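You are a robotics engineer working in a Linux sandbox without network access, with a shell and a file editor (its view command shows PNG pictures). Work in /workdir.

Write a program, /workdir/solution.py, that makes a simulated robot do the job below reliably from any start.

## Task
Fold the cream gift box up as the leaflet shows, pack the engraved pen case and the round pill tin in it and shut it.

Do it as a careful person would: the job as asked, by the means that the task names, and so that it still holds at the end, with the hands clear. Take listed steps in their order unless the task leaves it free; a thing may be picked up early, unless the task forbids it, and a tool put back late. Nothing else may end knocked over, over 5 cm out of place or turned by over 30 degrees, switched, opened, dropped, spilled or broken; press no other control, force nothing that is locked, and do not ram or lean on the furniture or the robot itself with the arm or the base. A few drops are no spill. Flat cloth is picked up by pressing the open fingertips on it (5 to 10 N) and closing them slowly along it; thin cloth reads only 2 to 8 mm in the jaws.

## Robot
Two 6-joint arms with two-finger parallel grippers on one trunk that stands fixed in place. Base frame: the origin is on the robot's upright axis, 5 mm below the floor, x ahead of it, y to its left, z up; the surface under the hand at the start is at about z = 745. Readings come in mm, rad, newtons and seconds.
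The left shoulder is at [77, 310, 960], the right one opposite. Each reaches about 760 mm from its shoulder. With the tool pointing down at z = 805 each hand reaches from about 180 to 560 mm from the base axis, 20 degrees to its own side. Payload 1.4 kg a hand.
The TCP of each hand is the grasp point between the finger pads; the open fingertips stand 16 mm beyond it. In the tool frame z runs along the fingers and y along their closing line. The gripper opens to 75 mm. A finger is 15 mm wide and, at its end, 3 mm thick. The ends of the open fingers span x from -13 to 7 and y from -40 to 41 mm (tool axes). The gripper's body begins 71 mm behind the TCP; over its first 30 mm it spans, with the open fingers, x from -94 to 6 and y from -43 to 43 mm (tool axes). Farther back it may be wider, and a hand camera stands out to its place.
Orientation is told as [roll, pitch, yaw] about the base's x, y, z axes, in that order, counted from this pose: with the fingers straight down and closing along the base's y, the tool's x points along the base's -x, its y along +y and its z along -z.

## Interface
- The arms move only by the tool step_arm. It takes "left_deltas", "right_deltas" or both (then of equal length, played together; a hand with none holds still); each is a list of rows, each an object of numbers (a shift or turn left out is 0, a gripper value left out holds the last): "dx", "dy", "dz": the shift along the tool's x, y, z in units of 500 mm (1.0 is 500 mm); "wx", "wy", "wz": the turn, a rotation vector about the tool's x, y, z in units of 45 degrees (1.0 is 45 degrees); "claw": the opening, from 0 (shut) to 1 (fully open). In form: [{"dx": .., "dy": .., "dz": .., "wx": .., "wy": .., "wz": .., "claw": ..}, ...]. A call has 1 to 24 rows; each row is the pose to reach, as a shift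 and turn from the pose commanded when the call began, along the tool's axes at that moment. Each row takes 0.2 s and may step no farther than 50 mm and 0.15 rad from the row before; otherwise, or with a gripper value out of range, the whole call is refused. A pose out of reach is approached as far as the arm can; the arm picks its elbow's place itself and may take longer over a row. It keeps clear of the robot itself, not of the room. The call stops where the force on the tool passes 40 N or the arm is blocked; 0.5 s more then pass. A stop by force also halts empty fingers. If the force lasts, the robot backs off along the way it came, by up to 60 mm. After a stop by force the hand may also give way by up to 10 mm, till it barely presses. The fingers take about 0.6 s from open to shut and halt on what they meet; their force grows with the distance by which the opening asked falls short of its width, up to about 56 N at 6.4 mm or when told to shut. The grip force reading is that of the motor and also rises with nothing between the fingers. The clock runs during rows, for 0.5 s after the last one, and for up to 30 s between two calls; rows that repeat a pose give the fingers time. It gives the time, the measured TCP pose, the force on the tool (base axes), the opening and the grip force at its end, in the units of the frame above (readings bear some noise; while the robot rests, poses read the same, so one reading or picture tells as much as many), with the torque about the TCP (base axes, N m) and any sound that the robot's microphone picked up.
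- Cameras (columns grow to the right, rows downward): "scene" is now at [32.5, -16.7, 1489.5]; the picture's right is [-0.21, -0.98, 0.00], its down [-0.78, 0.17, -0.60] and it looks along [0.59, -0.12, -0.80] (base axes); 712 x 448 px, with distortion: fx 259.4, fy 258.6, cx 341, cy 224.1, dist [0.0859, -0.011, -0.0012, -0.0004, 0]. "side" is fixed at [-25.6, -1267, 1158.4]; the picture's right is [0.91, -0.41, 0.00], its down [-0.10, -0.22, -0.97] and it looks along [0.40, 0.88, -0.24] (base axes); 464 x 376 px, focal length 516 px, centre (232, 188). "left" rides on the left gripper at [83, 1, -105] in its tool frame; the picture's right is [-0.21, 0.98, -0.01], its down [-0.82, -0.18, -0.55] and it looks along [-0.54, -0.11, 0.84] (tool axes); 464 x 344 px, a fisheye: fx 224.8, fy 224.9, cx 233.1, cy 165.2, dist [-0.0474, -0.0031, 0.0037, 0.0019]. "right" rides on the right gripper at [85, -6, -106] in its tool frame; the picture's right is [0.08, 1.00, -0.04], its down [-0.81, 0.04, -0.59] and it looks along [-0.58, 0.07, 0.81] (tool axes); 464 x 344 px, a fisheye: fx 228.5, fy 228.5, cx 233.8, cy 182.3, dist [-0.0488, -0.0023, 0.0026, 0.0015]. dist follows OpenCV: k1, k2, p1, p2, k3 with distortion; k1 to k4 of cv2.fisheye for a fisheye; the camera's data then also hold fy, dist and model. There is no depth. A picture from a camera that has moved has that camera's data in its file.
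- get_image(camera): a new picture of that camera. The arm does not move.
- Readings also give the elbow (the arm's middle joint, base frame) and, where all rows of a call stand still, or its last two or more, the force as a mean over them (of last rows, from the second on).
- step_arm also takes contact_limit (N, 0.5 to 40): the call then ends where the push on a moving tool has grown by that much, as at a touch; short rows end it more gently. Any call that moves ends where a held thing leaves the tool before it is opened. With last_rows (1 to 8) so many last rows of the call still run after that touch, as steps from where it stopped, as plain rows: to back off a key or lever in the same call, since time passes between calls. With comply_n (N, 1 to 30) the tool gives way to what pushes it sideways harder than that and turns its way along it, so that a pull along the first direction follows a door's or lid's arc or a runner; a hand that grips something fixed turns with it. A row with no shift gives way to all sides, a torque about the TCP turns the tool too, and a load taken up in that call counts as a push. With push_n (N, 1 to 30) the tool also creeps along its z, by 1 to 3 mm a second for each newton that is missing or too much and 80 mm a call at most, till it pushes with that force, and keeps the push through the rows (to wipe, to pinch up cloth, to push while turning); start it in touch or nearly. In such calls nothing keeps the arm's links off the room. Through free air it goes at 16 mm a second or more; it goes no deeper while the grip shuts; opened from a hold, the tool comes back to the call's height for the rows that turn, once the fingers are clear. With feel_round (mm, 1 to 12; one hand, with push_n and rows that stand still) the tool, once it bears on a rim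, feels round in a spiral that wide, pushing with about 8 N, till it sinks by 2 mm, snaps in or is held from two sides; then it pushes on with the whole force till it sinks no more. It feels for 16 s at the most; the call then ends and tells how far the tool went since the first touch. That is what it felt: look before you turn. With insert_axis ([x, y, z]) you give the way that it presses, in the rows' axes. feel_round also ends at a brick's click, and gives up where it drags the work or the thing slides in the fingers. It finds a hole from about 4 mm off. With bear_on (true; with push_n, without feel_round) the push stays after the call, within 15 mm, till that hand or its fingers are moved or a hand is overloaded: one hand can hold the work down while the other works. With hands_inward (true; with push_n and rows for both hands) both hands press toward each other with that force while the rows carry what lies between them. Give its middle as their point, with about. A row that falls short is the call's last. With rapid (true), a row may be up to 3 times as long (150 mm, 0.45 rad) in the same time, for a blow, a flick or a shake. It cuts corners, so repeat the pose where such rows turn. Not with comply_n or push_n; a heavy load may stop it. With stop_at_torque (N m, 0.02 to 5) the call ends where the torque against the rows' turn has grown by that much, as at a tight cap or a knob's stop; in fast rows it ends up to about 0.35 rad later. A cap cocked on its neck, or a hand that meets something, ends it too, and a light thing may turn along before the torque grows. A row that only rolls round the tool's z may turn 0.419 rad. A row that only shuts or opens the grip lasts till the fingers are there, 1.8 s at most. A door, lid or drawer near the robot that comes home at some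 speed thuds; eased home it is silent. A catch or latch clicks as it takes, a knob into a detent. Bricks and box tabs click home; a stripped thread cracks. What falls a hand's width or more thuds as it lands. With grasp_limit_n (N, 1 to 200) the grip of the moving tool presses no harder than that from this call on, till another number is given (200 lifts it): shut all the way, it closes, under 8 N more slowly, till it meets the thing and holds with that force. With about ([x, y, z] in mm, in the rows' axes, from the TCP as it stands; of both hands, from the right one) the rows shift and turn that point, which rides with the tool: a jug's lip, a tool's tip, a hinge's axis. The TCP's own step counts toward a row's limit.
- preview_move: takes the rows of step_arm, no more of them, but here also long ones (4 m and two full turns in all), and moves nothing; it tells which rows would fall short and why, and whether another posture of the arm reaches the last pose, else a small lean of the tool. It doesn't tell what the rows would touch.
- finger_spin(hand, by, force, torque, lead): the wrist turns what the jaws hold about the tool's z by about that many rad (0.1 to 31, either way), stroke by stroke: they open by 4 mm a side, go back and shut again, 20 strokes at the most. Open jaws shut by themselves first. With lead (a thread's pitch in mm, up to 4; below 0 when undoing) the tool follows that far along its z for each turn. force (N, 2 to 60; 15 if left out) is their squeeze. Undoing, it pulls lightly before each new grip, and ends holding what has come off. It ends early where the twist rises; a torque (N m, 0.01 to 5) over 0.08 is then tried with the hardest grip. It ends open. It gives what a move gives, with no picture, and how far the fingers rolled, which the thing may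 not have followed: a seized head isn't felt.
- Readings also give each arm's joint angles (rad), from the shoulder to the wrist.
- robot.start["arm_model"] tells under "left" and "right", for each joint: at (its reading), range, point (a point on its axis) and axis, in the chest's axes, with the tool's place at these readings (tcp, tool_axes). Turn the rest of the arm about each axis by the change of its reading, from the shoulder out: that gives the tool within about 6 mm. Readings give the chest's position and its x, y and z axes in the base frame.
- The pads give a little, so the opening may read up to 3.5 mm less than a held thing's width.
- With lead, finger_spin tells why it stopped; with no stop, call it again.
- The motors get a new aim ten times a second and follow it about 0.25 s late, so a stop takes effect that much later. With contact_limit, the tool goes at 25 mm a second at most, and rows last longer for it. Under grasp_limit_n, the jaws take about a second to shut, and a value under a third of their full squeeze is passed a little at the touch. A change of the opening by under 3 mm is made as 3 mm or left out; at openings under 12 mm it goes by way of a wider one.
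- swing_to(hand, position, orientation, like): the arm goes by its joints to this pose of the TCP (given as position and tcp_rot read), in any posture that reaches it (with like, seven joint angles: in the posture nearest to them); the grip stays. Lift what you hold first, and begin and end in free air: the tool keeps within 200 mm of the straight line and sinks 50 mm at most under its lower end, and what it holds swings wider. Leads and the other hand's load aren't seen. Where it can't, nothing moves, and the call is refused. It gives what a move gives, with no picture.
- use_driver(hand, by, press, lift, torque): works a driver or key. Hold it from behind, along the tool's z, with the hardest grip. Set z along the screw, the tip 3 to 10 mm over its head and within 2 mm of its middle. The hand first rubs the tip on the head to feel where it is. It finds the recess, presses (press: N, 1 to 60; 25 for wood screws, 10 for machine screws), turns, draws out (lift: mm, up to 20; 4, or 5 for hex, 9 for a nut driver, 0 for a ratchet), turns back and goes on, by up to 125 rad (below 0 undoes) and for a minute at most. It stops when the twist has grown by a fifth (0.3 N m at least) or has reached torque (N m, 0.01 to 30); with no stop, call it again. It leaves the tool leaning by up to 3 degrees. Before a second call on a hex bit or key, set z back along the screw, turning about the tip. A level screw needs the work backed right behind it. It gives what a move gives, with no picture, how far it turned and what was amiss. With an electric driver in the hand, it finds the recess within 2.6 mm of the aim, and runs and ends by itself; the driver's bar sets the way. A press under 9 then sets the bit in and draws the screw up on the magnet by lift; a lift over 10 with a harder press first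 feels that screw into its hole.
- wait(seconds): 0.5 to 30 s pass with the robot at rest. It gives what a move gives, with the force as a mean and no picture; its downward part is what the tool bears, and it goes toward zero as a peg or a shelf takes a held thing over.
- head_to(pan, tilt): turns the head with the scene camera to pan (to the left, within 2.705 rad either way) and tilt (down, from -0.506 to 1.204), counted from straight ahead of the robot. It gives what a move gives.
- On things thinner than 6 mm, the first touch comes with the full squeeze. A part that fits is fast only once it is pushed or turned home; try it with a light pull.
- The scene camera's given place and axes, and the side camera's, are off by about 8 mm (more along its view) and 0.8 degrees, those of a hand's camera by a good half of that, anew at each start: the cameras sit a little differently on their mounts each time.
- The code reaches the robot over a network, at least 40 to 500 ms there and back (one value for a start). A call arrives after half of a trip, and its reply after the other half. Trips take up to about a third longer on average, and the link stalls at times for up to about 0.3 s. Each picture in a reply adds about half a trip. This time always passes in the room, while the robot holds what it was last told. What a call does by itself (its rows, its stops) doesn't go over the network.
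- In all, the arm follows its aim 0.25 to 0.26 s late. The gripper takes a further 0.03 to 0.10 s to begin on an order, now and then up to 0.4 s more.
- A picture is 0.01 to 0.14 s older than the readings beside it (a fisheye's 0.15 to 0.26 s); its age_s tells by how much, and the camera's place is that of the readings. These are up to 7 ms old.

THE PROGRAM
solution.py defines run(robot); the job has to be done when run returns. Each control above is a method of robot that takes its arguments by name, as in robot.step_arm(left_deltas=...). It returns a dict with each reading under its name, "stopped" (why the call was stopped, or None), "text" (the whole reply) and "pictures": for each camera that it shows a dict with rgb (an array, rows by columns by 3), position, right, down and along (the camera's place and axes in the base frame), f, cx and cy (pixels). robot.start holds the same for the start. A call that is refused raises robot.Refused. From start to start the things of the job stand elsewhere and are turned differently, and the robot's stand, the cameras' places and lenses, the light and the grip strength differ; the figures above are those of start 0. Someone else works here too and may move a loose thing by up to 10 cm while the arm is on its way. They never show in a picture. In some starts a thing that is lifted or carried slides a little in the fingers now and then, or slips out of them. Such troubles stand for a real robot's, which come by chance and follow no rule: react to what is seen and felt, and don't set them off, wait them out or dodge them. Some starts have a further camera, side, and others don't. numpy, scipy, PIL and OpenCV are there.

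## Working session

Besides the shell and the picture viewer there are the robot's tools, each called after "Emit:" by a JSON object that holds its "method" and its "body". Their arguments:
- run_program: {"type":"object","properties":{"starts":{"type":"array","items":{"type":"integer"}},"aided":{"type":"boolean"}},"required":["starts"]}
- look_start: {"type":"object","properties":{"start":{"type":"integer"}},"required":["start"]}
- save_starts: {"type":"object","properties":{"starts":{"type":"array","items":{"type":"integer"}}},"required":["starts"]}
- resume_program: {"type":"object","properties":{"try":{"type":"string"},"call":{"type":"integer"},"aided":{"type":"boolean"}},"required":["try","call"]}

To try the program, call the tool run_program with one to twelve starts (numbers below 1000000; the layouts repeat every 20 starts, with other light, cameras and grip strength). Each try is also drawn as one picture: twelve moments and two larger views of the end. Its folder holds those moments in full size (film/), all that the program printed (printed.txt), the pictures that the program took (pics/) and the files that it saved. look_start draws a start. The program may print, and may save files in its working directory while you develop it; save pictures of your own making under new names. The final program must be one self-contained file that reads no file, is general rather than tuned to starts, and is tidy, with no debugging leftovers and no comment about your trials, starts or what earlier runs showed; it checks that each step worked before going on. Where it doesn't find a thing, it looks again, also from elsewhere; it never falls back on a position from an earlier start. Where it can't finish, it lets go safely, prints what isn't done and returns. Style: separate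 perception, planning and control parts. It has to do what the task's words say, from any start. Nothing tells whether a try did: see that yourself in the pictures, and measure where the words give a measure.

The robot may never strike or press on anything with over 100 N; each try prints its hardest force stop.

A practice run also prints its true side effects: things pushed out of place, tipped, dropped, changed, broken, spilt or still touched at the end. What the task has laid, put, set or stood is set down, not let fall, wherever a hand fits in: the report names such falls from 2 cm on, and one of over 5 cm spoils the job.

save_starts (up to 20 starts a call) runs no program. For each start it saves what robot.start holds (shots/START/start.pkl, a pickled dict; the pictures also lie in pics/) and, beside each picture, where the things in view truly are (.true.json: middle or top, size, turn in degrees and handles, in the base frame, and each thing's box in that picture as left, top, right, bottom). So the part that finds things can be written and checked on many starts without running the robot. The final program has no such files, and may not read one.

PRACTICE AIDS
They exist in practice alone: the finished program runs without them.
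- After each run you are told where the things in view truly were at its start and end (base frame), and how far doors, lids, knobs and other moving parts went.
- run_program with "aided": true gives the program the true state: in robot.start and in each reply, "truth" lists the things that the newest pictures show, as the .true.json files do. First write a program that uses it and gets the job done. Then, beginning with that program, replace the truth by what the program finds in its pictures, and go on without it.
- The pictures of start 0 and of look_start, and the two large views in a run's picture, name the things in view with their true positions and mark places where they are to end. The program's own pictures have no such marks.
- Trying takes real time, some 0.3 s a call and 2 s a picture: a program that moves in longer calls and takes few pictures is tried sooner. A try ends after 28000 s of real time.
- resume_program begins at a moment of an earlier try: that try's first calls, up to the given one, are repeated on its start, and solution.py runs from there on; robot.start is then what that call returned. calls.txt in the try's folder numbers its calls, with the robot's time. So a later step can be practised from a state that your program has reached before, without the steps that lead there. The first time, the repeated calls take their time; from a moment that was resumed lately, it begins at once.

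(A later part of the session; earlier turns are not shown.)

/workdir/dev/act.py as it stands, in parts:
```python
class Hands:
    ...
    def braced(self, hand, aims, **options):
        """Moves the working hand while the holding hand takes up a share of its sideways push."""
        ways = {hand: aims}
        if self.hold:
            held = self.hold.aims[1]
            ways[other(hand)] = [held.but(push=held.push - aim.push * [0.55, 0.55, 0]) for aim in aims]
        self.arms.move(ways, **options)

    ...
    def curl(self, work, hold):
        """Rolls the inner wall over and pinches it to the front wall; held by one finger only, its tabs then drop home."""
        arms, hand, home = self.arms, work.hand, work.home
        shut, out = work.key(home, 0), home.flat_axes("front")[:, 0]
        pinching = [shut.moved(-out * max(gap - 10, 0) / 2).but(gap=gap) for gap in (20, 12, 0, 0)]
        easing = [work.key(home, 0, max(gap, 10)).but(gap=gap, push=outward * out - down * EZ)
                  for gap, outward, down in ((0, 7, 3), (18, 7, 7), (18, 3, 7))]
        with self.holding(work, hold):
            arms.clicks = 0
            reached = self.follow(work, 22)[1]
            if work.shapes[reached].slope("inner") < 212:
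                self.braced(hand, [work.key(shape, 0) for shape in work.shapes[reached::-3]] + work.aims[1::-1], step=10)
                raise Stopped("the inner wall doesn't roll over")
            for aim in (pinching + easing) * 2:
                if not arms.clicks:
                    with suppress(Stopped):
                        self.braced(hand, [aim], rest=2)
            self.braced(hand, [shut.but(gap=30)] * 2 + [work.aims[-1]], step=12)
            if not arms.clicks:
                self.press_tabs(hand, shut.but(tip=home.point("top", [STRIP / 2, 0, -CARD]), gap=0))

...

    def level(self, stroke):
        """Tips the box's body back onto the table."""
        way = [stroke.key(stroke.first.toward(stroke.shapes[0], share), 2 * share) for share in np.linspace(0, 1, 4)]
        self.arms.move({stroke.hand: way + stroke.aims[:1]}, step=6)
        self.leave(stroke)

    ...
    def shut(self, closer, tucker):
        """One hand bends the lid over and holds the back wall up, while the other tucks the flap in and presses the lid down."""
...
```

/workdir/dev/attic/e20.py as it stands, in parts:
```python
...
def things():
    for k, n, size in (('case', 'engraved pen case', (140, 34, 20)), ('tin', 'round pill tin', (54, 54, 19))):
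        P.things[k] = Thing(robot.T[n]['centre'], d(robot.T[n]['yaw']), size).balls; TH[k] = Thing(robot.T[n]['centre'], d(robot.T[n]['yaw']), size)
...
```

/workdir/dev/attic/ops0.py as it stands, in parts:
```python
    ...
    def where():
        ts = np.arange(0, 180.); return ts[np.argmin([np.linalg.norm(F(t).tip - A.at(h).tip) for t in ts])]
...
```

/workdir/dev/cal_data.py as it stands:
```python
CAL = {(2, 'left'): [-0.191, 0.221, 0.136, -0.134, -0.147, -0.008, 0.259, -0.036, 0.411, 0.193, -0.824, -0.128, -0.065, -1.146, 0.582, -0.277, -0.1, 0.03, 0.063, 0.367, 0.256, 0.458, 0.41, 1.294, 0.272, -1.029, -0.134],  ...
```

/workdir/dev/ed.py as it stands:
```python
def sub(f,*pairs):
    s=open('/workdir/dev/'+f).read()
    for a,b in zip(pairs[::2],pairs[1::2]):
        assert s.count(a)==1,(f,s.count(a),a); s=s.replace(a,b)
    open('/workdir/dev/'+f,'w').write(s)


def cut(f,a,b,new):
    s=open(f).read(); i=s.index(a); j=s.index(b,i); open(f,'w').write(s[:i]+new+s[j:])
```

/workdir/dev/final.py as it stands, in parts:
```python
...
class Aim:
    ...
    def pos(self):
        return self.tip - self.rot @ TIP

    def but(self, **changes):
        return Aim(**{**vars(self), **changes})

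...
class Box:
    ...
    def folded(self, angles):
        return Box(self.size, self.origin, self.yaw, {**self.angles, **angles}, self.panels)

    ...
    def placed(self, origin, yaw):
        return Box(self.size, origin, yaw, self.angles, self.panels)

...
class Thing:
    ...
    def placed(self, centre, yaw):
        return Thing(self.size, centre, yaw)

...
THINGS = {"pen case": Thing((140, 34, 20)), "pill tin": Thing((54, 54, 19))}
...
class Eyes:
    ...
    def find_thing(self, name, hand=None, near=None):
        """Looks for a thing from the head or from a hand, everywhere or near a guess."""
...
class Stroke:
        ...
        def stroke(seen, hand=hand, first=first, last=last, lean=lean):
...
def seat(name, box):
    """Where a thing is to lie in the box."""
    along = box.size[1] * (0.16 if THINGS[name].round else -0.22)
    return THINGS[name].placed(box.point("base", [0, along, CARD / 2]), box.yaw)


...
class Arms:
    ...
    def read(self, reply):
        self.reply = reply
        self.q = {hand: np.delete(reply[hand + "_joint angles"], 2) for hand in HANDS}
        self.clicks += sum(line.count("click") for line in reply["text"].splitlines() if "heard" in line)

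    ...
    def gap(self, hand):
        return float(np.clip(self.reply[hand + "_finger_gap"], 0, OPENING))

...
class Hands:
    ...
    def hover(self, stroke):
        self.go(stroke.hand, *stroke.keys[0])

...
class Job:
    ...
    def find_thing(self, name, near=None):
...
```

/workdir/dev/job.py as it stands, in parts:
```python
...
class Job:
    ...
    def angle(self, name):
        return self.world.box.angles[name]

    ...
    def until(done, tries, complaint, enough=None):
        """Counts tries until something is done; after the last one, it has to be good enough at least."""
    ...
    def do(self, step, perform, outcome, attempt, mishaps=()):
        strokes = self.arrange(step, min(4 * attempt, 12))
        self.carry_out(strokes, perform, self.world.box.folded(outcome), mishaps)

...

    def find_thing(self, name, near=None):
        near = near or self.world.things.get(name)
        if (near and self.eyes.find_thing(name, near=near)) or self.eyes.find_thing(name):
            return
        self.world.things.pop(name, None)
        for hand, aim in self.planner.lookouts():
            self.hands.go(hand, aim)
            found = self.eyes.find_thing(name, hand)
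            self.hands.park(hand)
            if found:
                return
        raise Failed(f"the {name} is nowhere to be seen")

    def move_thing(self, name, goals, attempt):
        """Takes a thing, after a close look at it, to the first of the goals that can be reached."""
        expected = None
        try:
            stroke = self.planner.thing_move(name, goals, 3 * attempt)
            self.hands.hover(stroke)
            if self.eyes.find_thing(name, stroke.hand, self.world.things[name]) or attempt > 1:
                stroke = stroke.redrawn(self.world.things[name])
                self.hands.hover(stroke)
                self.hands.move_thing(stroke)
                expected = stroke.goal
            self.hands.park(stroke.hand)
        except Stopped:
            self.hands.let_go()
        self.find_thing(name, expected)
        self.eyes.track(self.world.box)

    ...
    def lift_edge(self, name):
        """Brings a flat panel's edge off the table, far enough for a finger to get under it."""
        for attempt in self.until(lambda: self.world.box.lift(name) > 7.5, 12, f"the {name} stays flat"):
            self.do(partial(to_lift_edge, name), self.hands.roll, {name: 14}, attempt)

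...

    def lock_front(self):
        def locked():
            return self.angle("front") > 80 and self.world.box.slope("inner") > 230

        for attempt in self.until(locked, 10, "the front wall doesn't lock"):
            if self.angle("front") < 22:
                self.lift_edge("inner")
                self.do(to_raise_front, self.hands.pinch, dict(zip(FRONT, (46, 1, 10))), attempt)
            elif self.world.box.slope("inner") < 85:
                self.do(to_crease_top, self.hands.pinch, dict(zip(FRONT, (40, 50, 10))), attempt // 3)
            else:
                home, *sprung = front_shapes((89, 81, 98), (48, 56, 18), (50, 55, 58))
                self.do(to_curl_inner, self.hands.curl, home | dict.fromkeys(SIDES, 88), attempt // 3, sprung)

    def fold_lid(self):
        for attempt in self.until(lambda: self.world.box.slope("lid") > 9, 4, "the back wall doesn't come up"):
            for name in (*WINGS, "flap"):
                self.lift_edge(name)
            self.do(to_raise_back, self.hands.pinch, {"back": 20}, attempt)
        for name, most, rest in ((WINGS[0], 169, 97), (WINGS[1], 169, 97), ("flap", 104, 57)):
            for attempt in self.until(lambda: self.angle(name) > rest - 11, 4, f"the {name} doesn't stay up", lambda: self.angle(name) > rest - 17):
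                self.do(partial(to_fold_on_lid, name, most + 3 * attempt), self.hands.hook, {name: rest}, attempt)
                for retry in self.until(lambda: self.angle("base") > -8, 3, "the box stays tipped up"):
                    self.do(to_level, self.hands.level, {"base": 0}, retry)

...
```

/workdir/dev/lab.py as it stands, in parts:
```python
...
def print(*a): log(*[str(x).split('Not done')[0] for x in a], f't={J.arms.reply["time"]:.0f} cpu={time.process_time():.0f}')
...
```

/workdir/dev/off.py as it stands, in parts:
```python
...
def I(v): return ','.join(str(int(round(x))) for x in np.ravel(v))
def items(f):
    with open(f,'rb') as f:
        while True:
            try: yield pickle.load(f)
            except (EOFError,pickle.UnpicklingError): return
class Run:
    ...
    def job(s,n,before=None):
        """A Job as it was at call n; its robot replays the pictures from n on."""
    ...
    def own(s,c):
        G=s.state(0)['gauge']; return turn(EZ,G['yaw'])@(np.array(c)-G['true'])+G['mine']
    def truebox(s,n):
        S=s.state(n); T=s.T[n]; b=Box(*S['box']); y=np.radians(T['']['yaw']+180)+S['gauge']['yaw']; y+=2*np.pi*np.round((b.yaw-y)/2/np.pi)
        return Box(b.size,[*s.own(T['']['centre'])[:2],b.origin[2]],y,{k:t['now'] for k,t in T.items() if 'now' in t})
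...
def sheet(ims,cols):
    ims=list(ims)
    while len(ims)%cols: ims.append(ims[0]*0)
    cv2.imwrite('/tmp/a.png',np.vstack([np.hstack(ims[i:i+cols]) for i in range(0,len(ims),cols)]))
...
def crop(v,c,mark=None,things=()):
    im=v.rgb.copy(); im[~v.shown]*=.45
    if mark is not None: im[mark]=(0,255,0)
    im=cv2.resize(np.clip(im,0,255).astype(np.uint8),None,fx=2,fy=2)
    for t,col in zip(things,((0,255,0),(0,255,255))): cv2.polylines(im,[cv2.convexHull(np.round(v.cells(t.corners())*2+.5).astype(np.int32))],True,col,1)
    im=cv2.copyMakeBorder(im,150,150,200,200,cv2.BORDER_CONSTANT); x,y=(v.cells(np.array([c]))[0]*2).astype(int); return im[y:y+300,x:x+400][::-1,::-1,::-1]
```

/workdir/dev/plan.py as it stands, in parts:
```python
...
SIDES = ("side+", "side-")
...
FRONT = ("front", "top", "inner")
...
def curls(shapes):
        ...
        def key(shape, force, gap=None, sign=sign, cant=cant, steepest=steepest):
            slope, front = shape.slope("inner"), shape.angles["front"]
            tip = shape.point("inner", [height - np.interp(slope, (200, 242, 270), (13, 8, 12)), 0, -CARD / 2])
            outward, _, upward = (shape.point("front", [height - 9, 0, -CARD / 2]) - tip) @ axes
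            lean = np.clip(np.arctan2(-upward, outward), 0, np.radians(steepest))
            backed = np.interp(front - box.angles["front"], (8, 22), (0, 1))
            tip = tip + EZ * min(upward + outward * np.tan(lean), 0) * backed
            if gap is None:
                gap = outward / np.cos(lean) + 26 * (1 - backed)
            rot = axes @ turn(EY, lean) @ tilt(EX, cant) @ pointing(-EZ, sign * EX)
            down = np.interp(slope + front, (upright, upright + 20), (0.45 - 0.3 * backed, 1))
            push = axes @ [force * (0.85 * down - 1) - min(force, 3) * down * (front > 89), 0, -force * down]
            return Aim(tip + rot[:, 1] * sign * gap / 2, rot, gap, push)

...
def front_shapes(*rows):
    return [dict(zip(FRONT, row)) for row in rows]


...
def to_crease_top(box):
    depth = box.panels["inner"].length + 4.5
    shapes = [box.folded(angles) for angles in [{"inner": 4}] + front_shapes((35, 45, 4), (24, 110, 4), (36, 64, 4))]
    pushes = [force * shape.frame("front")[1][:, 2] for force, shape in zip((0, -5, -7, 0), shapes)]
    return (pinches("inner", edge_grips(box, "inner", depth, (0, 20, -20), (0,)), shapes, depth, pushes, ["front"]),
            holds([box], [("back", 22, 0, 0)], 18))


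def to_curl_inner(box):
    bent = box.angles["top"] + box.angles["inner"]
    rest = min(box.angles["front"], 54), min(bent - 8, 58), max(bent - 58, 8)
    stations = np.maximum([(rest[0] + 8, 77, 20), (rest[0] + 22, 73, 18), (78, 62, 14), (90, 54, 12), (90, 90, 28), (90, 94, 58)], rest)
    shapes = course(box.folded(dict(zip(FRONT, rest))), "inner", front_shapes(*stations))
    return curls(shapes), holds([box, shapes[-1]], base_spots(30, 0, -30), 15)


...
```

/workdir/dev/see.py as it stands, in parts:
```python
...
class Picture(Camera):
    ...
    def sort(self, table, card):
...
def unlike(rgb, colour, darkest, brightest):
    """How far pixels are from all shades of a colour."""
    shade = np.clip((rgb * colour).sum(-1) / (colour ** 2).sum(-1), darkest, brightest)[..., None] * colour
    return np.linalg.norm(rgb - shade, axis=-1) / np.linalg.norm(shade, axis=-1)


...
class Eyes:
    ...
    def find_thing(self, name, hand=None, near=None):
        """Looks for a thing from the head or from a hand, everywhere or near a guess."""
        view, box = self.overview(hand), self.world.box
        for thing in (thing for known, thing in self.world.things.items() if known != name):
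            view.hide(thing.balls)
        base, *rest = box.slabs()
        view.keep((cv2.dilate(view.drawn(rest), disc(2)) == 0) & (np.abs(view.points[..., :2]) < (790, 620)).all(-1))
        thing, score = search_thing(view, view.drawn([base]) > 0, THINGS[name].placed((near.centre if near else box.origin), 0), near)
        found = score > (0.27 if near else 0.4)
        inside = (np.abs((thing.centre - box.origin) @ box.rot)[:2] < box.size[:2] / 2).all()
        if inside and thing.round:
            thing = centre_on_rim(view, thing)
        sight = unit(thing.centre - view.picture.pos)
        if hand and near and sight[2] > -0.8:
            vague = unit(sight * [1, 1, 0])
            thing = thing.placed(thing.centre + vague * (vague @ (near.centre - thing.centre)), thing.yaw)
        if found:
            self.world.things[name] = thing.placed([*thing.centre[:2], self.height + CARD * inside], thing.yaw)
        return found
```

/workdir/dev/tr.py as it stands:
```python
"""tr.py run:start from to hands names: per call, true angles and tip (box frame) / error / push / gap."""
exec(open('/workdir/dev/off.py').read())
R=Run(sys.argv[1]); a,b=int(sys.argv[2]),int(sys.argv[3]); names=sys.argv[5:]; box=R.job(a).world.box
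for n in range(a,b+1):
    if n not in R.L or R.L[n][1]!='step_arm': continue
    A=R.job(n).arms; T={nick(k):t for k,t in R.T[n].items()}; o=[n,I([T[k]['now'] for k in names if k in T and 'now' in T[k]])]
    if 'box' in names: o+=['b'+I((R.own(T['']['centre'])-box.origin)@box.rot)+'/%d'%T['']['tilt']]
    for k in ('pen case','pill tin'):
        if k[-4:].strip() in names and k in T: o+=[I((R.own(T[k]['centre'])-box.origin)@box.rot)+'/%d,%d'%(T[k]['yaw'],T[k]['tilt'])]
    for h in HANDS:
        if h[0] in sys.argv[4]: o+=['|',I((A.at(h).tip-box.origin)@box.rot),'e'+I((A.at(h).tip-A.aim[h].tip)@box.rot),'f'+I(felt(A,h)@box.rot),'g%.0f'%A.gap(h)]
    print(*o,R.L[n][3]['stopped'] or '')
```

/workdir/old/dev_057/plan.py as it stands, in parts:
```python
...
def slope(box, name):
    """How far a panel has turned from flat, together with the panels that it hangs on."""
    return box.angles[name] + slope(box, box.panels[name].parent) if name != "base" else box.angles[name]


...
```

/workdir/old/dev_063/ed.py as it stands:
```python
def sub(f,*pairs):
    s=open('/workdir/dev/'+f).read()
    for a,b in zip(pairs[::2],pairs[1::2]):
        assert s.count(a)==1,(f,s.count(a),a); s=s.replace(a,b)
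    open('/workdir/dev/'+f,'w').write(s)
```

```bash
cd /workdir/dev && python - <<'E'
from ed import sub, cut
sub('plan.py',
"""            lean = np.clip(np.arctan2(-upward, outward), 0, np.radians(steepest))
""","""            lean = np.clip(np.arctan2(-upward, outward), *np.radians([np.interp(slope, (205, 245), (20, 0)), steepest]))
""",
"""    rest = min(box.angles["front"], 54), min(bent - 8, 58), max(bent - 58, 8)
""","""    rest = min(box.angles["front"], 54), min(bent - 8, 58), np.clip(bent - 58, 8, 12)
""",
"""    shapes = [box.folded(angles) for angles in [{"inner": 4}] + front_shapes((35, 45, 4), (24, 110, 4), (36, 64, 4))]
""","""    first = box.angles["front"], max(box.angles["top"] + box.angles["inner"] - 10, 0), 4
    shapes = [box.folded(angles) for angles in front_shapes(first, (35, 45, 4), (24, 110, 4), (36, 64, 4))]
""")
cut('act.py','            for aim in (pinching + easing) * 2:','    def level(self','''            for aim in (pinching + easing) * 2:
                if arms.clicks < 2 and arms.gap(hand) > 4.5:
                    with suppress(Stopped):
                        self.braced(hand, [aim], rest=2)
            self.braced(hand, [shut.but(gap=30)] * 2 + [work.aims[-1]], step=12)

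''')
sub('act.py',"            arms.clicks = 0\n","")
cut('job.py','    def lock_front(self):','    def fold_lid(self','''    def lock_front(self):
        def rolled():
            return self.angle("front") > 80 and self.world.box.slope("inner") > 230

        home, *sprung = front_shapes((89, 81, 98), (50, 55, 12), (50, 55, 58), (38, 30, 12))
        for attempt in self.until(lambda: rolled() and self.arms.clicks > 1, 10, "the front wall doesn't lock", rolled):
            self.arms.clicks *= rolled()
            if self.angle("front") < 22:
                self.lift_edge("inner")
                self.do(to_raise_front, self.hands.pinch, dict(zip(FRONT, (46, 1, 10))), attempt)
            elif self.world.box.slope("inner") < 85:
                self.do(to_crease_top, self.hands.pinch, dict(zip(FRONT, (40, 50, 10))), attempt // 3)
            else:
                self.do(to_curl_inner, self.hands.curl, home | dict.fromkeys(SIDES, 88), attempt // 3, sprung)

''')
E
sed -n 165,228p see.py; sed -n 291,365p see.py; python tr.py 070:17 672 684 l tin
```

```text
class TopView:
    """A picture redrawn on the table's plane, as seen from above."""

    STEP, CORNER, SHAPE = 2.0, np.array([100.0, -760.0]), (400, 760)

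    def __init__(self, picture, height):
        self.picture, self.height = picture, height
        self.points = grid(*(c + self.STEP * np.arange(n) for c, n in zip(self.CORNER, self.SHAPE)), [height])[:, :, 0]
        pixels, sights = picture.project(self.points), (self.points - picture.pos).astype(np.float32)
        self.rays = sights / np.linalg.norm(sights, axis=-1, keepdims=True)
        self.rgb, self.vote = sample(picture.smooth, pixels), sample(picture.vote, pixels)
        self.shown = sample(np.ones_like(picture.vote), pixels) > 0.99

    def keep(self, mask):
        self.shown &= mask
        self.vote *= self.shown

    def hide(self, balls):
        """Leaves out what some balls cover."""
        sights = (balls[:, :3] - self.picture.pos).astype(np.float32)
        tangents = np.sqrt(np.maximum((sights ** 2).sum(1) - (balls[:, 3] + 5) ** 2, 0))
        free = self.shown.copy()
        free[self.shown] = (self.rays[self.shown] @ sights[tangents > 60].T < tangents[tangents > 60]).all(1)
        self.keep(free)

    def cells(self, points):
        eye = self.picture.pos
        ground = eye + (points - eye) * ((eye[2] - self.height) / np.maximum(eye[2] - points[:, 2], 5))[:, None]
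        return ((ground[:, :2] - self.CORNER) / self.STEP)[:, ::-1]

    def drawn(self, solids):
        """What some convex solids, each given by its corners, cover."""
        mask = np.zeros(self.SHAPE, np.uint8)
        for corners in solids:
            cv2.fillConvexPoly(mask, cv2.convexHull(np.round(self.cells(corners) * 16).astype(np.int32)), 1, shift=4)
        return mask

    def hull(self, mask):
        cells = cv2.convexHull(np.argwhere(mask).astype(np.int32))
        return cv2.approxPolyDP(cells, 1.5, True)[:, 0] * self.STEP + self.CORNER

    def search(self, votes, solids, ring, coarse=1):
        """The shift at which some solids cover the most votes, with the fewest in a ring round them."""
        mask = self.drawn(solids)
        pattern = 2.0 * mask - cv2.dilate(mask, disc(ring / self.STEP))
        x, y, w, h = cv2.boundingRect((pattern != 0).astype(np.uint8))
        if min(w, h) < 4:
            return -np.inf, np.zeros(3)
        pattern = pattern[y:y + h:coarse, x:x + w:coarse].astype(np.float32)
        scores = cv2.matchTemplate(np.pad(votes, 30)[::coarse, ::coarse].astype(np.float32), pattern, cv2.TM_CCORR)
        cell = np.array(np.unravel_index(scores.argmax(), scores.shape)) * coarse - 30 - (y, x)
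        return scores.max() / np.abs(pattern).sum(), np.r_[cell * self.STEP, 0]


def disc(radius):
    return cv2.getStructuringElement(cv2.MORPH_ELLIPSE, (2 * int(radius) + 1,) * 2)


def largest(mask, radius):
    """The largest patch of a mask, without its parts that are thinner than a disc."""
    count, labels, stats, _ = cv2.connectedComponentsWithStats(cv2.morphologyEx(mask.astype(np.uint8), cv2.MORPH_OPEN, disc(radius)))
    return labels == (1 + stats[1:, cv2.CC_STAT_AREA].argmax() if count > 1 else -1)


class Table:
    """The table top's outline, the part of the picture that shows it, and the leaflet that stands on it."""

    def __init__(self, view, box):
        blank = cv2.dilate(view.drawn(box.slabs()), disc(5)) > 0
        top = largest((view.vote < 0) & (unlike(view.rgb, view.picture.table, 0.6, 1.6) < 0.15) | blank, 14)
        top &= self.beyond_near_edge(view, top, blank)
        self.outline = view.hull(top & ~blank)
        within = beyond(view.points[..., :2], self.outline) < -4
        board = largest(within & (view.vote > 0.3) & ~blank, 12)
        self.bare = within & (cv2.dilate(board.astype(np.uint8), disc(6)) == 0)
        self.leaflet = self.stand(view, board) if board.sum() * view.STEP ** 2 > 9000 else None

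    @staticmethod
    def beyond_near_edge(view, top, blank):
        """Cuts off the table's legs, which show below its near edge."""
        x, y = view.points[..., 0], view.points[..., 1]
        first, columns = top.argmax(0), np.arange(top.shape[1])
        open_edge = top.any(0) & ~blank[first, columns] & (abs(y[0]) < 420)
        slope, start = siegelslopes(x[first, columns][open_edge], y[0, open_edge])
        return x > start + slope * y - 3

    @staticmethod
    def stand(view, board):
        """A plate that rises from the leaflet's lower edge: its middle, axes and half size."""
        hull = view.hull(board)
        sides = np.roll(hull, -1, 0) - hull
        along = unit([*sides[sides[:, 1].argmin()], 0])
        back = np.cross(EZ, along)
        points = view.points[board]
        foot = points[points @ back < (points @ back).min() + 30] @ along
        up = unit(EZ + 0.3 * back)
        middle = back * ((points @ back).min() - 4) + along * (foot.min() + foot.max()) / 2 + EZ * view.height + up * 155
        return middle, np.column_stack([along, up, np.cross(along, up)]), np.array([np.ptp(foot) / 2 + 10, 175, 0])


def usual_colour(view, where):
    """The colour that prevails round each place, among the given places."""
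    light = view.rgb.mean(-1, keepdims=True) + 1
    parts = np.dstack([120 * view.rgb / light, light])
    filled = np.where(where[..., None], parts, np.median(parts[where], 0) if where.any() else 0)
    parts = cv2.medianBlur(np.clip(filled, 0, 255).astype(np.uint8), 81) + np.float32(0.5)
    return parts[..., :3] * parts[..., 3:] / 120


def search_thing(view, floor, thing, near):
    """The best place for a thing on the table or the box's floor, and how well it fits there."""
    bare = view.shown & (view.drawn([near.corners()] if near else []) == 0)
    ground = np.where(floor[..., None], usual_colour(view, bare & floor), usual_colour(view, bare & ~floor))
    if near:
        view.keep(cv2.dilate(view.drawn([near.corners()]), disc(20)) > 0)
    golden = 1 - view.rgb[..., 2] / (view.rgb[..., 0] + 1) * ground[..., 0] / ground[..., 2]
    on_card = unlike(view.rgb, ground, 0.8, 2.0) / 0.08 * (golden < 0.2) if thing.round else golden / 0.09
    odd = np.where(floor, on_card, unlike(view.rgb, ground, 0.55, 1.15) / 0.08)
    bright = view.rgb[..., 1] > np.where(floor, 0.7, 0.55) * view.picture.card[1]
    votes = np.where(view.shown, np.clip(odd - 1.6, -1, 1), -0.3)
    votes = np.where((bright == thing.round) & (votes > 0), votes * 0.6, votes)
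    tries = [thing.placed(thing.centre, yaw) for yaw in np.arange(0, np.pi, np.pi if thing.round else np.pi / 60)]
    (score, shift), thing = max(((view.search(votes, [t.corners()], 10), t) for t in tries), key=lambda t: t[0][0])
    thing = thing.placed(thing.centre + shift, thing.yaw)
    tries = [Thing(thing.size * scale, thing.centre, thing.yaw) for scale in (0.94, 1.0, 1.06)]
    (score, shift), thing = max(((view.search(votes, [t.corners()], 10), t) for t in tries), key=lambda t: t[0][0])
    return thing.placed(thing.centre + shift, thing.yaw), score


def centre_on_rim(view, tin):
    """Moves a round thing to where the picture changes most sharply across its rim; its shadow is softer."""
    rays = np.array([[np.cos(angle), np.sin(angle), 0] for angle in np.radians(range(0, 360, 10))])
    shifts = grid(np.arange(-20, 21), np.arange(-20, 21), [0]).reshape(-1, 3)
    points = tin.centre + EZ * tin.size[2] + shifts[:, None, None] + np.arange(20, 34, 1.5)[:, None, None] * rays
    cells = view.cells(points.reshape(-1, 3)).reshape(*points.shape[:3], 2)
    light, shown = np.log(sample(view.rgb, cells).sum(-1) + 10), sample(view.shown.astype(np.float32), cells)
    steps = np.minimum(np.abs(light[:, 3:] - light[:, :-3]), 0.25) - 0.08
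    return tin.placed(tin.centre + shifts[(steps * shown[:, 3:] * shown[:, :-3]).sum(2).max(1).argmax()], tin.yaw)

673  -221,-438,9/-80,0 | -197,-417,78 e-3,5,1 f0,0,0 g75 
676  -242,-449,9/-80,0 | -226,-453,79 e0,-1,2 f0,0,-1 g75 
677  -242,-448,9/-80,0 | -228,-454,10 e-2,-2,2 f0,0,0 g75 
678  -234,-438,9/-71,0 | -226,-454,6 e0,-2,-1 f0,0,0 g48 
679  -148,-265,156/-81,1 | -142,-281,154 e-142,-307,-5 f0,0,2 g48 
680  -1,39,160/-98,1 | 1,22,156 e1,-5,-3 f0,0,1 g48 
681  1,53,12/-96,0 | 2,24,9 e2,-3,-2 f0,0,1 g19 stopped in row 20 (left hand): the held thing left the tool; the commanded pose is now the measured one
682  1,54,12/-97,0 | 3,24,8 e0,0,0 f0,0,0 g35 
683  1,54,12/-97,0 | 4,7,91 e0,-1,-3 f0,-1,1 g35 
684  1,54,12/-97,0 | -42,-481,362 e-15,11,-9 f1,0,1 g35 
```

```bash
cd /workdir/dev && python - <<'E'
exec(open('off.py').read())
R=Run('070:17')
ims=[]
for n in (675,687):
    k=min(k for k,e in R.L.items() if k>=n and e[1]=='get_image'); cam=R.L[k][2]['camera']; print(k,cam)
    im=R.L[k][3]['pictures'][cam]['rgb']; ims.append(cv2.resize(np.array(im)[...,::-1],(640,420)))
sheet(ims,2)
E
```

```text
675 left
691 scene
```

View /tmp/a.png

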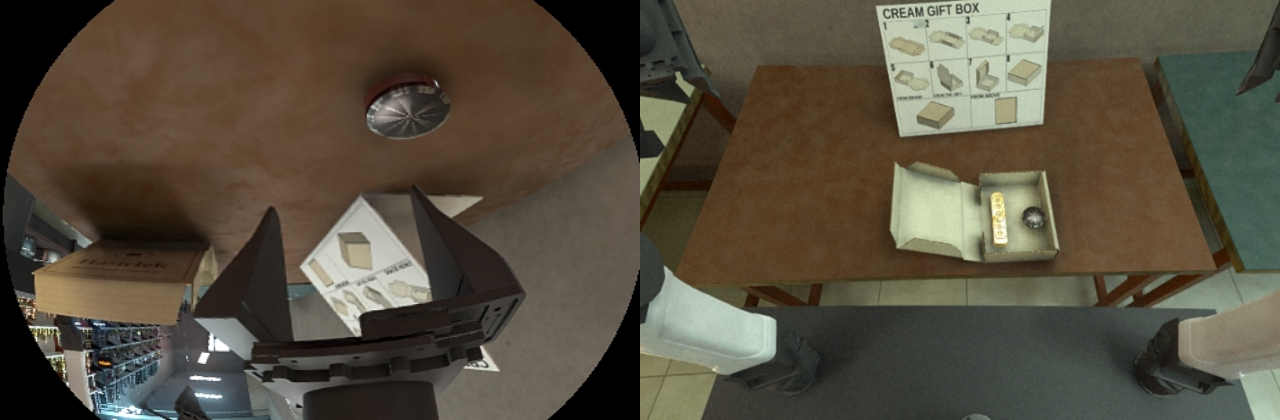

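```bash
cd /workdir/dev && python - <<'E'
exec(open('off.py').read())
R=Run('070:17')
ks=[k for k,e in R.L.items() if 684<=k<716 and e[1]=='get_image']; print([(k,R.L[k][2]['camera']) for k in ks])
_s=search_thing; ims=[]
def search_thing(view,floor,thing,near):
    r=_s(view,floor,thing,near); print(r[0].centre,round(r[1],2),near and near.centre); ims.append(crop(view,r[0].centre,things=[r[0]])); return r
J=R.job(691,before=680); t=J.world.things['pill tin']
J.eyes.find_thing('pill tin',near=t.placed([605,360,t.centre[2]],0)); J.eyes.find_thing('pill tin'); J.eyes.find_thing('pill tin',near=seat('pill tin',J.world.box))
sheet(ims,3)
E
```

```text
[(691, 'scene'), (692, 'scene'), (695, 'left'), (698, 'scene'), (699, 'scene'), (702, 'left'), (712, 'scene'), (713, 'scene'), (714, 'scene')]
[597.  334.  736.4] 0.71 [605.  360.  736.4]
[ 401.5 -144.7  736.4] 0.39 None
[ 398.7 -143.5  739.6] 0.39 [ 400.7 -115.5  739.6]
```

View /tmp/a.png

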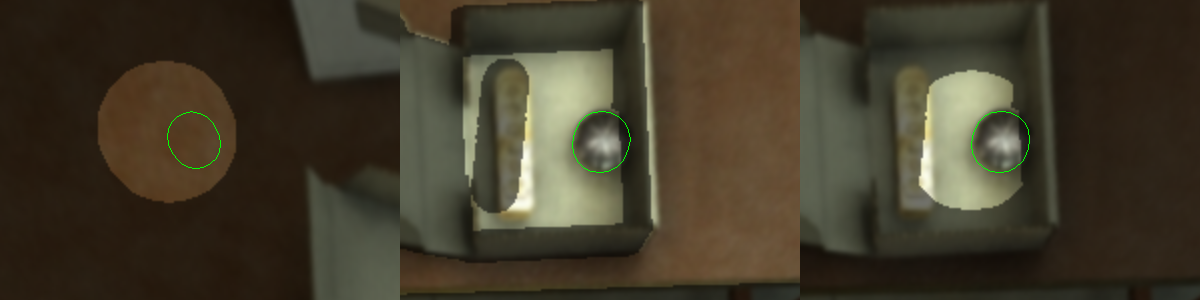

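```bash
cd /workdir/dev && cat tth.py | head -40; sed -n 316,357p plan.py
```

```text
"""tth.py runs…: finds the things again in logged scene pictures; prints score and error."""
exec(open('/workdir/dev/off.py').read())
import os
_s=search_thing
def search_thing(*a):
    global SC; r=_s(*a); SC=r[1]; return r
def test(J,T,own,hand=None):
    o=[]
    for k in THINGS:
        J.world.things={}; ok=J.eyes.find_thing(k,hand); t=J.world.things.get(k)
        o.append(f'{SC*100:.0f}:'+(I((t.centre-own(T[k]['centre']))[:2]) if ok else 'NO'))
    return ' '.join(o)
if __name__=='__main__':
  for r in sys.argv[1:]:
    R=Run(r); o=[]
    for n in sorted(R.S)[-int(os.environ.get("N",4)):]:
        J=R.job(n); J.world.box=R.truebox(n); o.append(test(J,R.T[n],R.own))
    print(r,*o,sep=' | ')

def to_move_thing(name, thing, goal, box):
    """A thing is taken across its width, lifted just over what is in its way and set down."""
    way = np.linspace(thing.centre, goal.centre, 30)
    near = np.linalg.norm(box.balls[:, None, :2] - way[:, :2], axis=-1).min(1) < thing.size[0] / 2 + 15
    level = max(box.balls[near, 2].max(initial=0), thing.centre[2]) + 20
    spins = product(range(0, 360, 30), range(0, 360, 45)) if thing.round else product((0, 180), (0, 180))
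    for hand, (first, last), lean in product(HANDS, spins, (0, 15, -15, 30, -30, 45, -45)):
        def stroke(seen, hand=hand, first=first, last=last, lean=lean):
            low, grip = EZ * (3 + 9 * abs(np.sin(np.radians(lean)))), tilt(EY, lean) @ TOOL_DOWN
            yaw = seen.yaw + np.pi * np.round((thing.yaw - seen.yaw) / np.pi)
            take = Aim(seen.centre + low, turn(EZ, yaw) @ tilt(EZ, first) @ grip, min(thing.size[1] + 26, OPENING))
            put = Aim(goal.centre + low, goal.rot @ tilt(EZ, last) @ grip, thing.size[1] + 12)
            lifted, over = (aim.but(tip=[*aim.tip[:2], level + low[2]], gap=thing.size[1]) for aim in (take, put))
            aims = [take.moved(70 * EZ), take, lifted, lifted.toward(over, 0.5), over, put, put.moved(70 * EZ)]
            return Stroke(hand, [(aim, box) for aim in aims], (name, *box.lying), abs(lean) / 2.5 + take.angle_to(put), goal=goal, redrawn=stroke)

        if np.cos(thing.yaw - goal.yaw + np.radians(first - last)) > -0.8:
            yield stroke(thing)


def seat(name, box):
    """Where a thing is to lie in the box."""
    along = box.size[1] * (0.16 if THINGS[name].round else -0.22)
    return THINGS[name].placed(box.point("base", [0, along, CARD / 2]), box.yaw)


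def in_the_way(thing, box, taken):
    return apart(thing.balls, taken) < np.clip(apart(thing.balls, box.balls), 8, 18) and not packed(thing, box)


def packed(thing, box):
    reach = np.abs((thing.corners() - box.point("base", [0, -3, 0])) @ box.rot).max(0)
    return (reach[:2] < box.size[:2] / 2 - [11, 16]).all()


# ======================================================================================
# Planning: choosing strokes, places for the box and ways through the air
# ======================================================================================

ENOUGH = 25.0
EYE = np.array([84.0, 0.0, -105.0])
```

```bash
cd /workdir/dev && cat > tn.py <<'E'
"""tn.py runs: scores of near searches at true places (positives) and at empty places (negatives)."""
exec(open('/workdir/dev/off.py').read())
_s=search_thing
def search_thing(*a):
    global SC; r=_s(*a); SC=r[1]; return r
rng=np.random.default_rng(0)
for r in sys.argv[1:]:
    R=Run(r); ns=sorted(R.S); pos=[];neg=[];glo=[]
    packed_n=[n for n in ns if R.S[n]['stage']==5]
    for n in [ns[0]]+packed_n[-2:]:
        J=R.job(n); J.world.box=R.truebox(n); T=R.T[n]
        for k in THINGS:
            true={j:THINGS[j].placed([*R.own(T[j]['centre'])[:2],J.eyes.height],np.radians(T[j]['yaw'])) for j in THINGS}
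            J.world.things=dict(true); J.eyes.find_thing(k,near=true[k]); pos.append(f"{SC*100:.0f}:{np.linalg.norm((J.world.things[k].centre-true[k].centre)[:2]):.0f}")
            J.world.things=dict(true); J.eyes.find_thing(k); glo.append(f"{SC*100:.0f}:{np.linalg.norm((J.world.things[k].centre-true[k].centre)[:2]):.0f}")
            spots=[seat(k,J.world.box)]*(n!=ns[0])+[true[k].placed([rng.uniform(250,680),rng.uniform(-560,560),J.eyes.height],0) for _ in range(4)]+[true[k].placed([*R.own(R.T[0][k]['centre'])[:2],J.eyes.height],0)]
            for s in spots:
                if np.linalg.norm(s.centre-true[k].centre)>150:
                    J.world.things=dict(true); J.eyes.find_thing(k,near=s); neg.append(SC)
    print(r,'near',*pos,'| global',*glo,'| neg',I(np.sort(neg)[-4:]*100))
E
time (python tn.py 070:0 070:1 070:6 069:3 069:5 & python tn.py 070:7 070:8 070:17 069:9; wait)
python - <<'E'
from ed import sub
sub('see.py',"""    filled = np.where(where[..., None], parts, np.median(parts[where], 0) if where.any() else 0)
    parts = cv2.medianBlur(np.clip(filled, 0, 255).astype(np.uint8), 81) + np.float32(0.5)
""","""    weights = where.astype(np.float32) + 1e-4
    around = cv2.blur(parts * weights[..., None], (121, 121)) / cv2.blur(weights, (121, 121))[..., None]
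    parts = cv2.medianBlur(np.clip(np.where(where[..., None], parts, around), 0, 255).astype(np.uint8), 81) + np.float32(0.5)
""")
E
bash mk; echo; (python tn.py 070:0 070:1 070:6 069:3 069:5 & python tn.py 070:7 070:8 070:17 069:9; wait)
```

```text
070:7 near 76:2 57:2 59:2 59:2 57:2 70:5 | global 77:2 57:2 62:2 59:1 58:1 74:5 | neg 9,9,18,67
070:8 near 89:2 74:4 63:2 74:6 61:2 73:2 | global 88:1 75:6 63:2 75:4 62:2 74:3 | neg 8,19,48,80
070:17 near 82:4 59:2 34:13 38:8 32:13 32:4 | global 84:5 57:3 31:0 38:0 28:0 31:0 | neg 9,25,68,81
069:9 near 83:3 74:4 61:3 76:4 60:3 56:5 | global 85:4 74:6 61:4 75:6 63:4 57:5 | neg 9,10,70,77
070:0 near 79:4 50:0 60:3 51:0 61:4 83:2 | global 79:4 50:1 60:3 50:1 62:4 84:2 | neg 27,27,53,67
070:1 near 88:2 57:4 67:2 58:4 68:2 64:6 | global 88:3 57:5 64:2 58:4 71:2 69:6 | neg 23,31,31,43
070:6 near 87:6 81:7 62:4 81:6 64:4 62:4 | global 85:6 80:6 63:5 81:6 65:5 60:4 | neg 9,9,68,83
069:3 near 82:2 77:4 58:2 76:4 60:2 80:4 | global 83:2 78:5 60:3 76:3 61:1 79:3 | neg 7,7,8,14
069:5 near 87:8 81:3 69:2 81:3 69:2 61:3 | global 86:9 81:3 69:2 81:2 69:2 55:3 | neg 8,9,55,73

070:7 near 76:2 61:2 62:2 61:2 61:2 70:5 | global 77:2 53:2 64:1 56:3 61:1 74:5 | neg 9,9,18,67
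070:8 near 89:2 75:6 64:2 75:6 64:2 73:2 | global 87:1 75:6 66:2 75:6 66:2 74:3 | neg 7,8,19,49
070:17 near 82:4 58:3 32:13 39:8 28:13 34:4 | global 84:5 57:3 24:0 38:0 22:0 32:0 | neg 9,25,68,81
069:9 near 87:3 75:4 63:3 76:6 63:3 55:5 | global 86:4 74:6 65:5 75:6 65:5 60:5 | neg 8,10,70,77
070:0 near 79:4 53:0 62:3 53:0 63:3 81:2 | global 79:4 50:1 62:6 50:1 64:10 84:3 | neg 27,27,53,67
070:1 near 88:2 59:4 70:2 60:4 71:2 63:6 | global 89:3 57:5 73:3 58:4 72:2 70:6 | neg 26,31,32,41
070:6 near 87:6 81:7 64:4 82:6 65:4 62:4 | global 87:6 80:6 67:5 81:6 67:5 57:4 | neg 9,9,68,83
069:3 near 83:2 77:4 61:2 76:4 61:2 80:4 | global 83:2 78:5 64:5 76:3 65:5 79:3 | neg 7,7,9,14
069:5 near 87:8 81:3 69:3 81:3 69:3 62:3 | global 86:9 81:3 64:2 81:2 59:4 53:3 | neg 8,9,55,73
real	1m6.930s
user	1m54.051s
sys	0m5.572s
```

```bash
cd /workdir/dev && python - <<'E'
exec(open('/workdir/dev/off.py').read())
_s=search_thing
def search_thing(*a):
    global SC,V,TH; r=_s(*a); TH,SC=r; V=a[0]; return r
ims=[]
for r in ('070:7','070:17','070:6','070:0','070:1','069:9'):
    R=Run(r); ns=sorted(R.S); n=[n for n in ns if R.S[n]['stage']==5][-1]
    J=R.job(n); J.world.box=R.truebox(n); T=R.T[n]
    for k in THINGS:
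        true={j:THINGS[j].placed([*R.own(T[j]['centre'])[:2],J.eyes.height],np.radians(T[j]['yaw'])) for j in THINGS}
        s=true[k].placed([*R.own(R.T[0][k]['centre'])[:2],J.eyes.height],0)
        J.world.things=dict(true); J.eyes.find_thing(k,near=s); print(r,k,I(s.centre),I(TH.centre),round(SC,2))
        if SC>.27: ims.append(crop(V,TH.centre,things=[TH]))
sheet(ims[:6],3)
E
```

```text
070:7 pen case 499,-240,745 493,-166,745 0.08
070:7 pill tin 210,355,745 166,355,745 0.05
070:17 pen case 438,-277,736 434,-199,736 0.06
070:17 pill tin 572,345,736 634,281,736 0.04
070:6 pen case 466,-383,735 804,785,735 -inf
070:6 pill tin 644,331,735 674,247,735 0.04
070:0 pen case 430,-502,748 72,148,748 -inf
070:0 pill tin 588,297,748 556,383,748 0.04
070:1 pen case 357,-443,734 73,-485,734 -inf
070:1 pill tin 398,319,734 336,383,734 0.04
069:9 pen case 244,-377,730 494,785,730 -inf
069:9 pill tin 493,475,730 429,537,730 0.04Traceback (most recent call last):
  File "<stdin>", line 14, in <module>
  File "<string>", line 62, in sheet
    return _nx.concatenate(arrs, 0, dtype=dtype, casting=casting)
           ~~~~~~~~~~~~~~~^^^^^^^^^^^^^^^^^^^^^^^^^^^^^^^^^^^^^^^
ValueError: need at least one array to concatenate
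```

View /tmp/a.png

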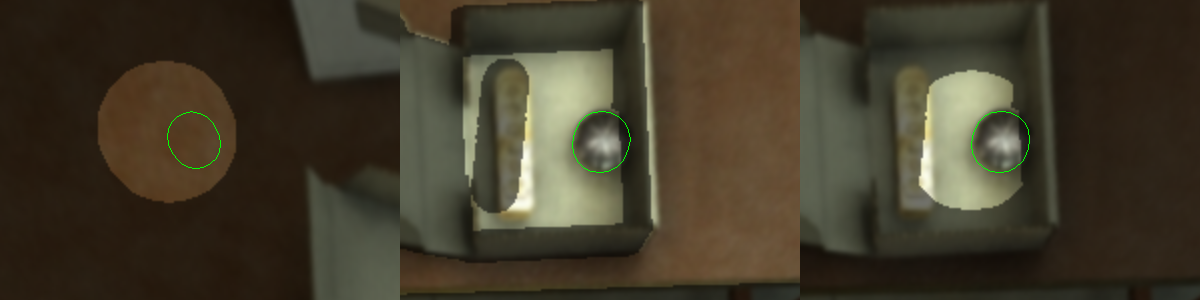

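```bash
cd /workdir/dev && sed -e 's/global SC; r=_s(\*a); SC=r\[1\]/global SC,V,TH; r=_s(*a); TH,SC=r; V=a[0]/' -e 's/neg.append(SC)/neg.append(SC); SC>.27 and (print(r,n,k,I(s.centre),I(TH.centre),I(true[k].centre),round(SC,2)),ims.append(crop(V,TH.centre,things=[TH])))/' -e 's/^rng=/ims=[];rng=/' -e "s/^    print(r,'near.*/sheet(ims[:6],3)/" tn.py > /tmp/tn2.py && python /tmp/tn2.py 070:7 070:8 070:17 069:9
```

```text
070:7 107 pill tin 564,-363,745 582,-337,745 210,355,745 0.67
070:8 736 pill tin 672,512,734 664,486,734 416,183,734 0.49
070:17 714 pill tin 632,-307,736 660,-359,736 401,-143,736 0.81
070:17 728 pill tin 615,-397,736 637,-447,736 400,-128,736 0.68
069:9 108 pill tin 368,227,730 358,193,730 493,475,730 0.77
069:9 695 pill tin 628,350,730 588,376,730 493,475,730 0.7
```

View /tmp/a.png

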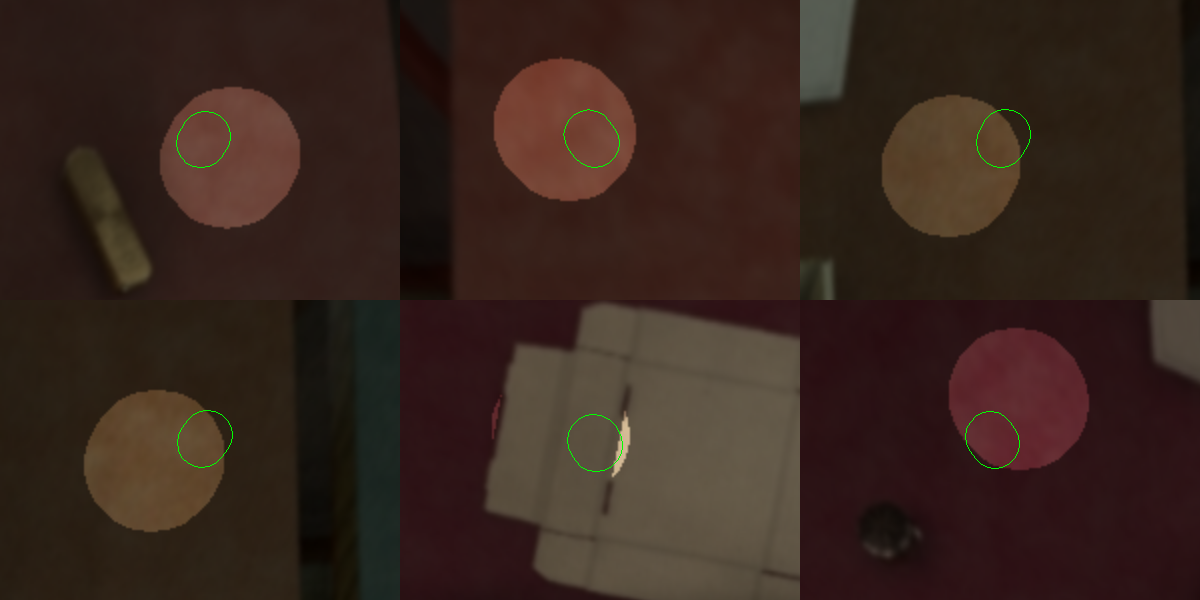

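```bash
cd /workdir/dev && python - <<'E'
from ed import sub
sub('see.py',"""    weights = where.astype(np.float32) + 1e-4
    around = cv2.blur(parts * weights[..., None], (121, 121)) / cv2.blur(weights, (121, 121))[..., None]
    parts = cv2.medianBlur(np.clip(np.where(where[..., None], parts, around), 0, 255).astype(np.uint8), 81) + np.float32(0.5)
""","""    filled = np.where(where[..., None], parts, np.median(parts[where], 0) if where.any() else 0)
    parts = cv2.medianBlur(np.clip(filled, 0, 255).astype(np.uint8), 81) + np.float32(0.5)
""",
"""    on_card = unlike(view.rgb, ground, 0.8, 2.0) / 0.08 * (golden < 0.2) if thing.round else golden / 0.09
""","""    glinting = view.rgb[..., 2] > np.maximum(1.2 * ground[..., 2], 215)
    on_card = unlike(view.rgb, ground, 0.8, 2.0) / 0.08 * (golden < 0.2) if thing.round else np.where(glinting, 3, golden / 0.09)
""",
"""    thing = thing.placed(thing.centre + shift, thing.yaw)
    tries = [Thing""","""    thing = thing.placed(thing.centre + shift, thing.yaw)
    if score < 0.2:
        return thing, score
    tries = [Thing""",
"""        if hand and near and sight[2] > -0.8:
""","""        if hand and near and sight[2] > -0.8:
            found &= np.linalg.norm(thing.centre - near.centre) < 14
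""")
sub('job.py',"""    def find_thing(self, name, near=None):
        near = near or self.world.things.get(name)
        if (near and self.eyes.find_thing(name, near=near)) or self.eyes.find_thing(name):
            return
""","""    def find_thing(self, name, guess=None):
        guesses = [near for near in (guess, self.world.things.get(name)) if near]
        if any(self.eyes.find_thing(name, near=near) for near in (*guesses, None)):
            return
""","""                self.hands.hover(stroke)
                self.hands.move_thing(stroke)
                expected = stroke.goal
""","""                self.hands.hover(stroke)
                expected = stroke.goal
                self.hands.move_thing(stroke)
""")
E
bash mk; echo; (python tn.py 070:0 070:1 070:6 069:3 069:5 & python tn.py 070:7 070:8 070:17 069:9; wait); cat ../runs/0{6[5-9],70}_start*/out.txt | grep -o "see [a-z]*/[lr] \[[^]]*\]" | tr -d '.' | sed 's/see //' | tr '\n' ' '
```

```text
070:7 near 76:2 57:2 59:2 59:2 57:2 70:5 | global 77:2 57:2 62:2 59:1 58:1 74:5 | neg 6,6,7,16
070:8 near 89:2 74:4 63:2 74:6 61:2 73:2 | global 88:1 75:6 63:2 75:4 62:2 74:3 | neg 6,6,6,15
070:17 near 82:4 59:2 38:2 38:8 37:2 32:4 | global 84:5 57:3 36:0 38:0 33:0 31:0 | neg 5,6,6,7
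069:9 near 83:3 74:4 61:3 76:4 60:3 56:5 | global 85:4 74:6 61:4 75:6 63:4 57:5 | neg 6,7,7,9
070:0 near 79:4 50:0 60:3 51:0 61:4 83:2 | global 79:4 50:1 60:3 50:1 62:4 84:2 | neg 6,6,6,7
070:1 near 88:2 57:4 67:2 58:4 68:2 64:6 | global 88:3 57:5 64:2 58:4 71:2 69:6 | neg 23,31,31,43
070:6 near 87:6 81:7 62:4 81:6 64:4 62:4 | global 85:6 80:6 63:5 81:6 65:5 60:4 | neg 6,7,7,8
069:3 near 82:2 77:4 58:2 76:4 60:2 80:4 | global 83:2 78:5 60:3 76:3 61:1 79:3 | neg 5,5,7,13
069:5 near 87:8 81:3 69:2 81:3 69:2 61:3 | global 86:9 81:3 69:2 81:2 69:2 55:3 | neg 5,5,7,7
case/r [ 1 -3] case/r [-0 -1] case/r [-0 -2] tin/l [ 2 -2] case/r [13 -0] tin/l [-3 -0] tin/l [-0  3] case/r [ -2 -10] case/r [ 5 -3] tin/l [-3 -1] case/r [-1 -3] case/r [ 2 -4] tin/l [ 1 -3] tin/l [-21 -10] tin/l [-147 -469] tin/l [-147 -467] tin/l [-147 -467] tin/l [-147 -469] case/r [9 2] tin/l [-2 -0] case/r [-0  3] tin/l [-1  1] case/r [ 6 -5] case/r [ 8 -2] tin/l [-4 -1] case/r [-4 -8] case/r [ 3 -2] tin/l [-2 -1] case/r [ 4 -1] case/r [-0 -3] case/r [ 1 -2] tin/l [ 5 -1] case/r [-1  1] tin/l [ 6 -1] case/r [-1  1] tin/l [1 1] case/r [-1 -3] case/r [-2 -2] tin/l [-17   3] tin/r [4 3] case/r [-3 -3] case/r [4 1] tin/l [3 1] case/r [ 1 -2] tin/l [-0  0] case/r [-1 -0] case/r [ 1 -0] case/r [-3 -2] tin/l [ 4 -4] 
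```

```bash
cd /workdir/dev && python /tmp/tn2.py 070:1; bash mk lab.py
```

```text
070:1 593 pill tin 679,539,734 643,565,734 398,319,734 0.29
```

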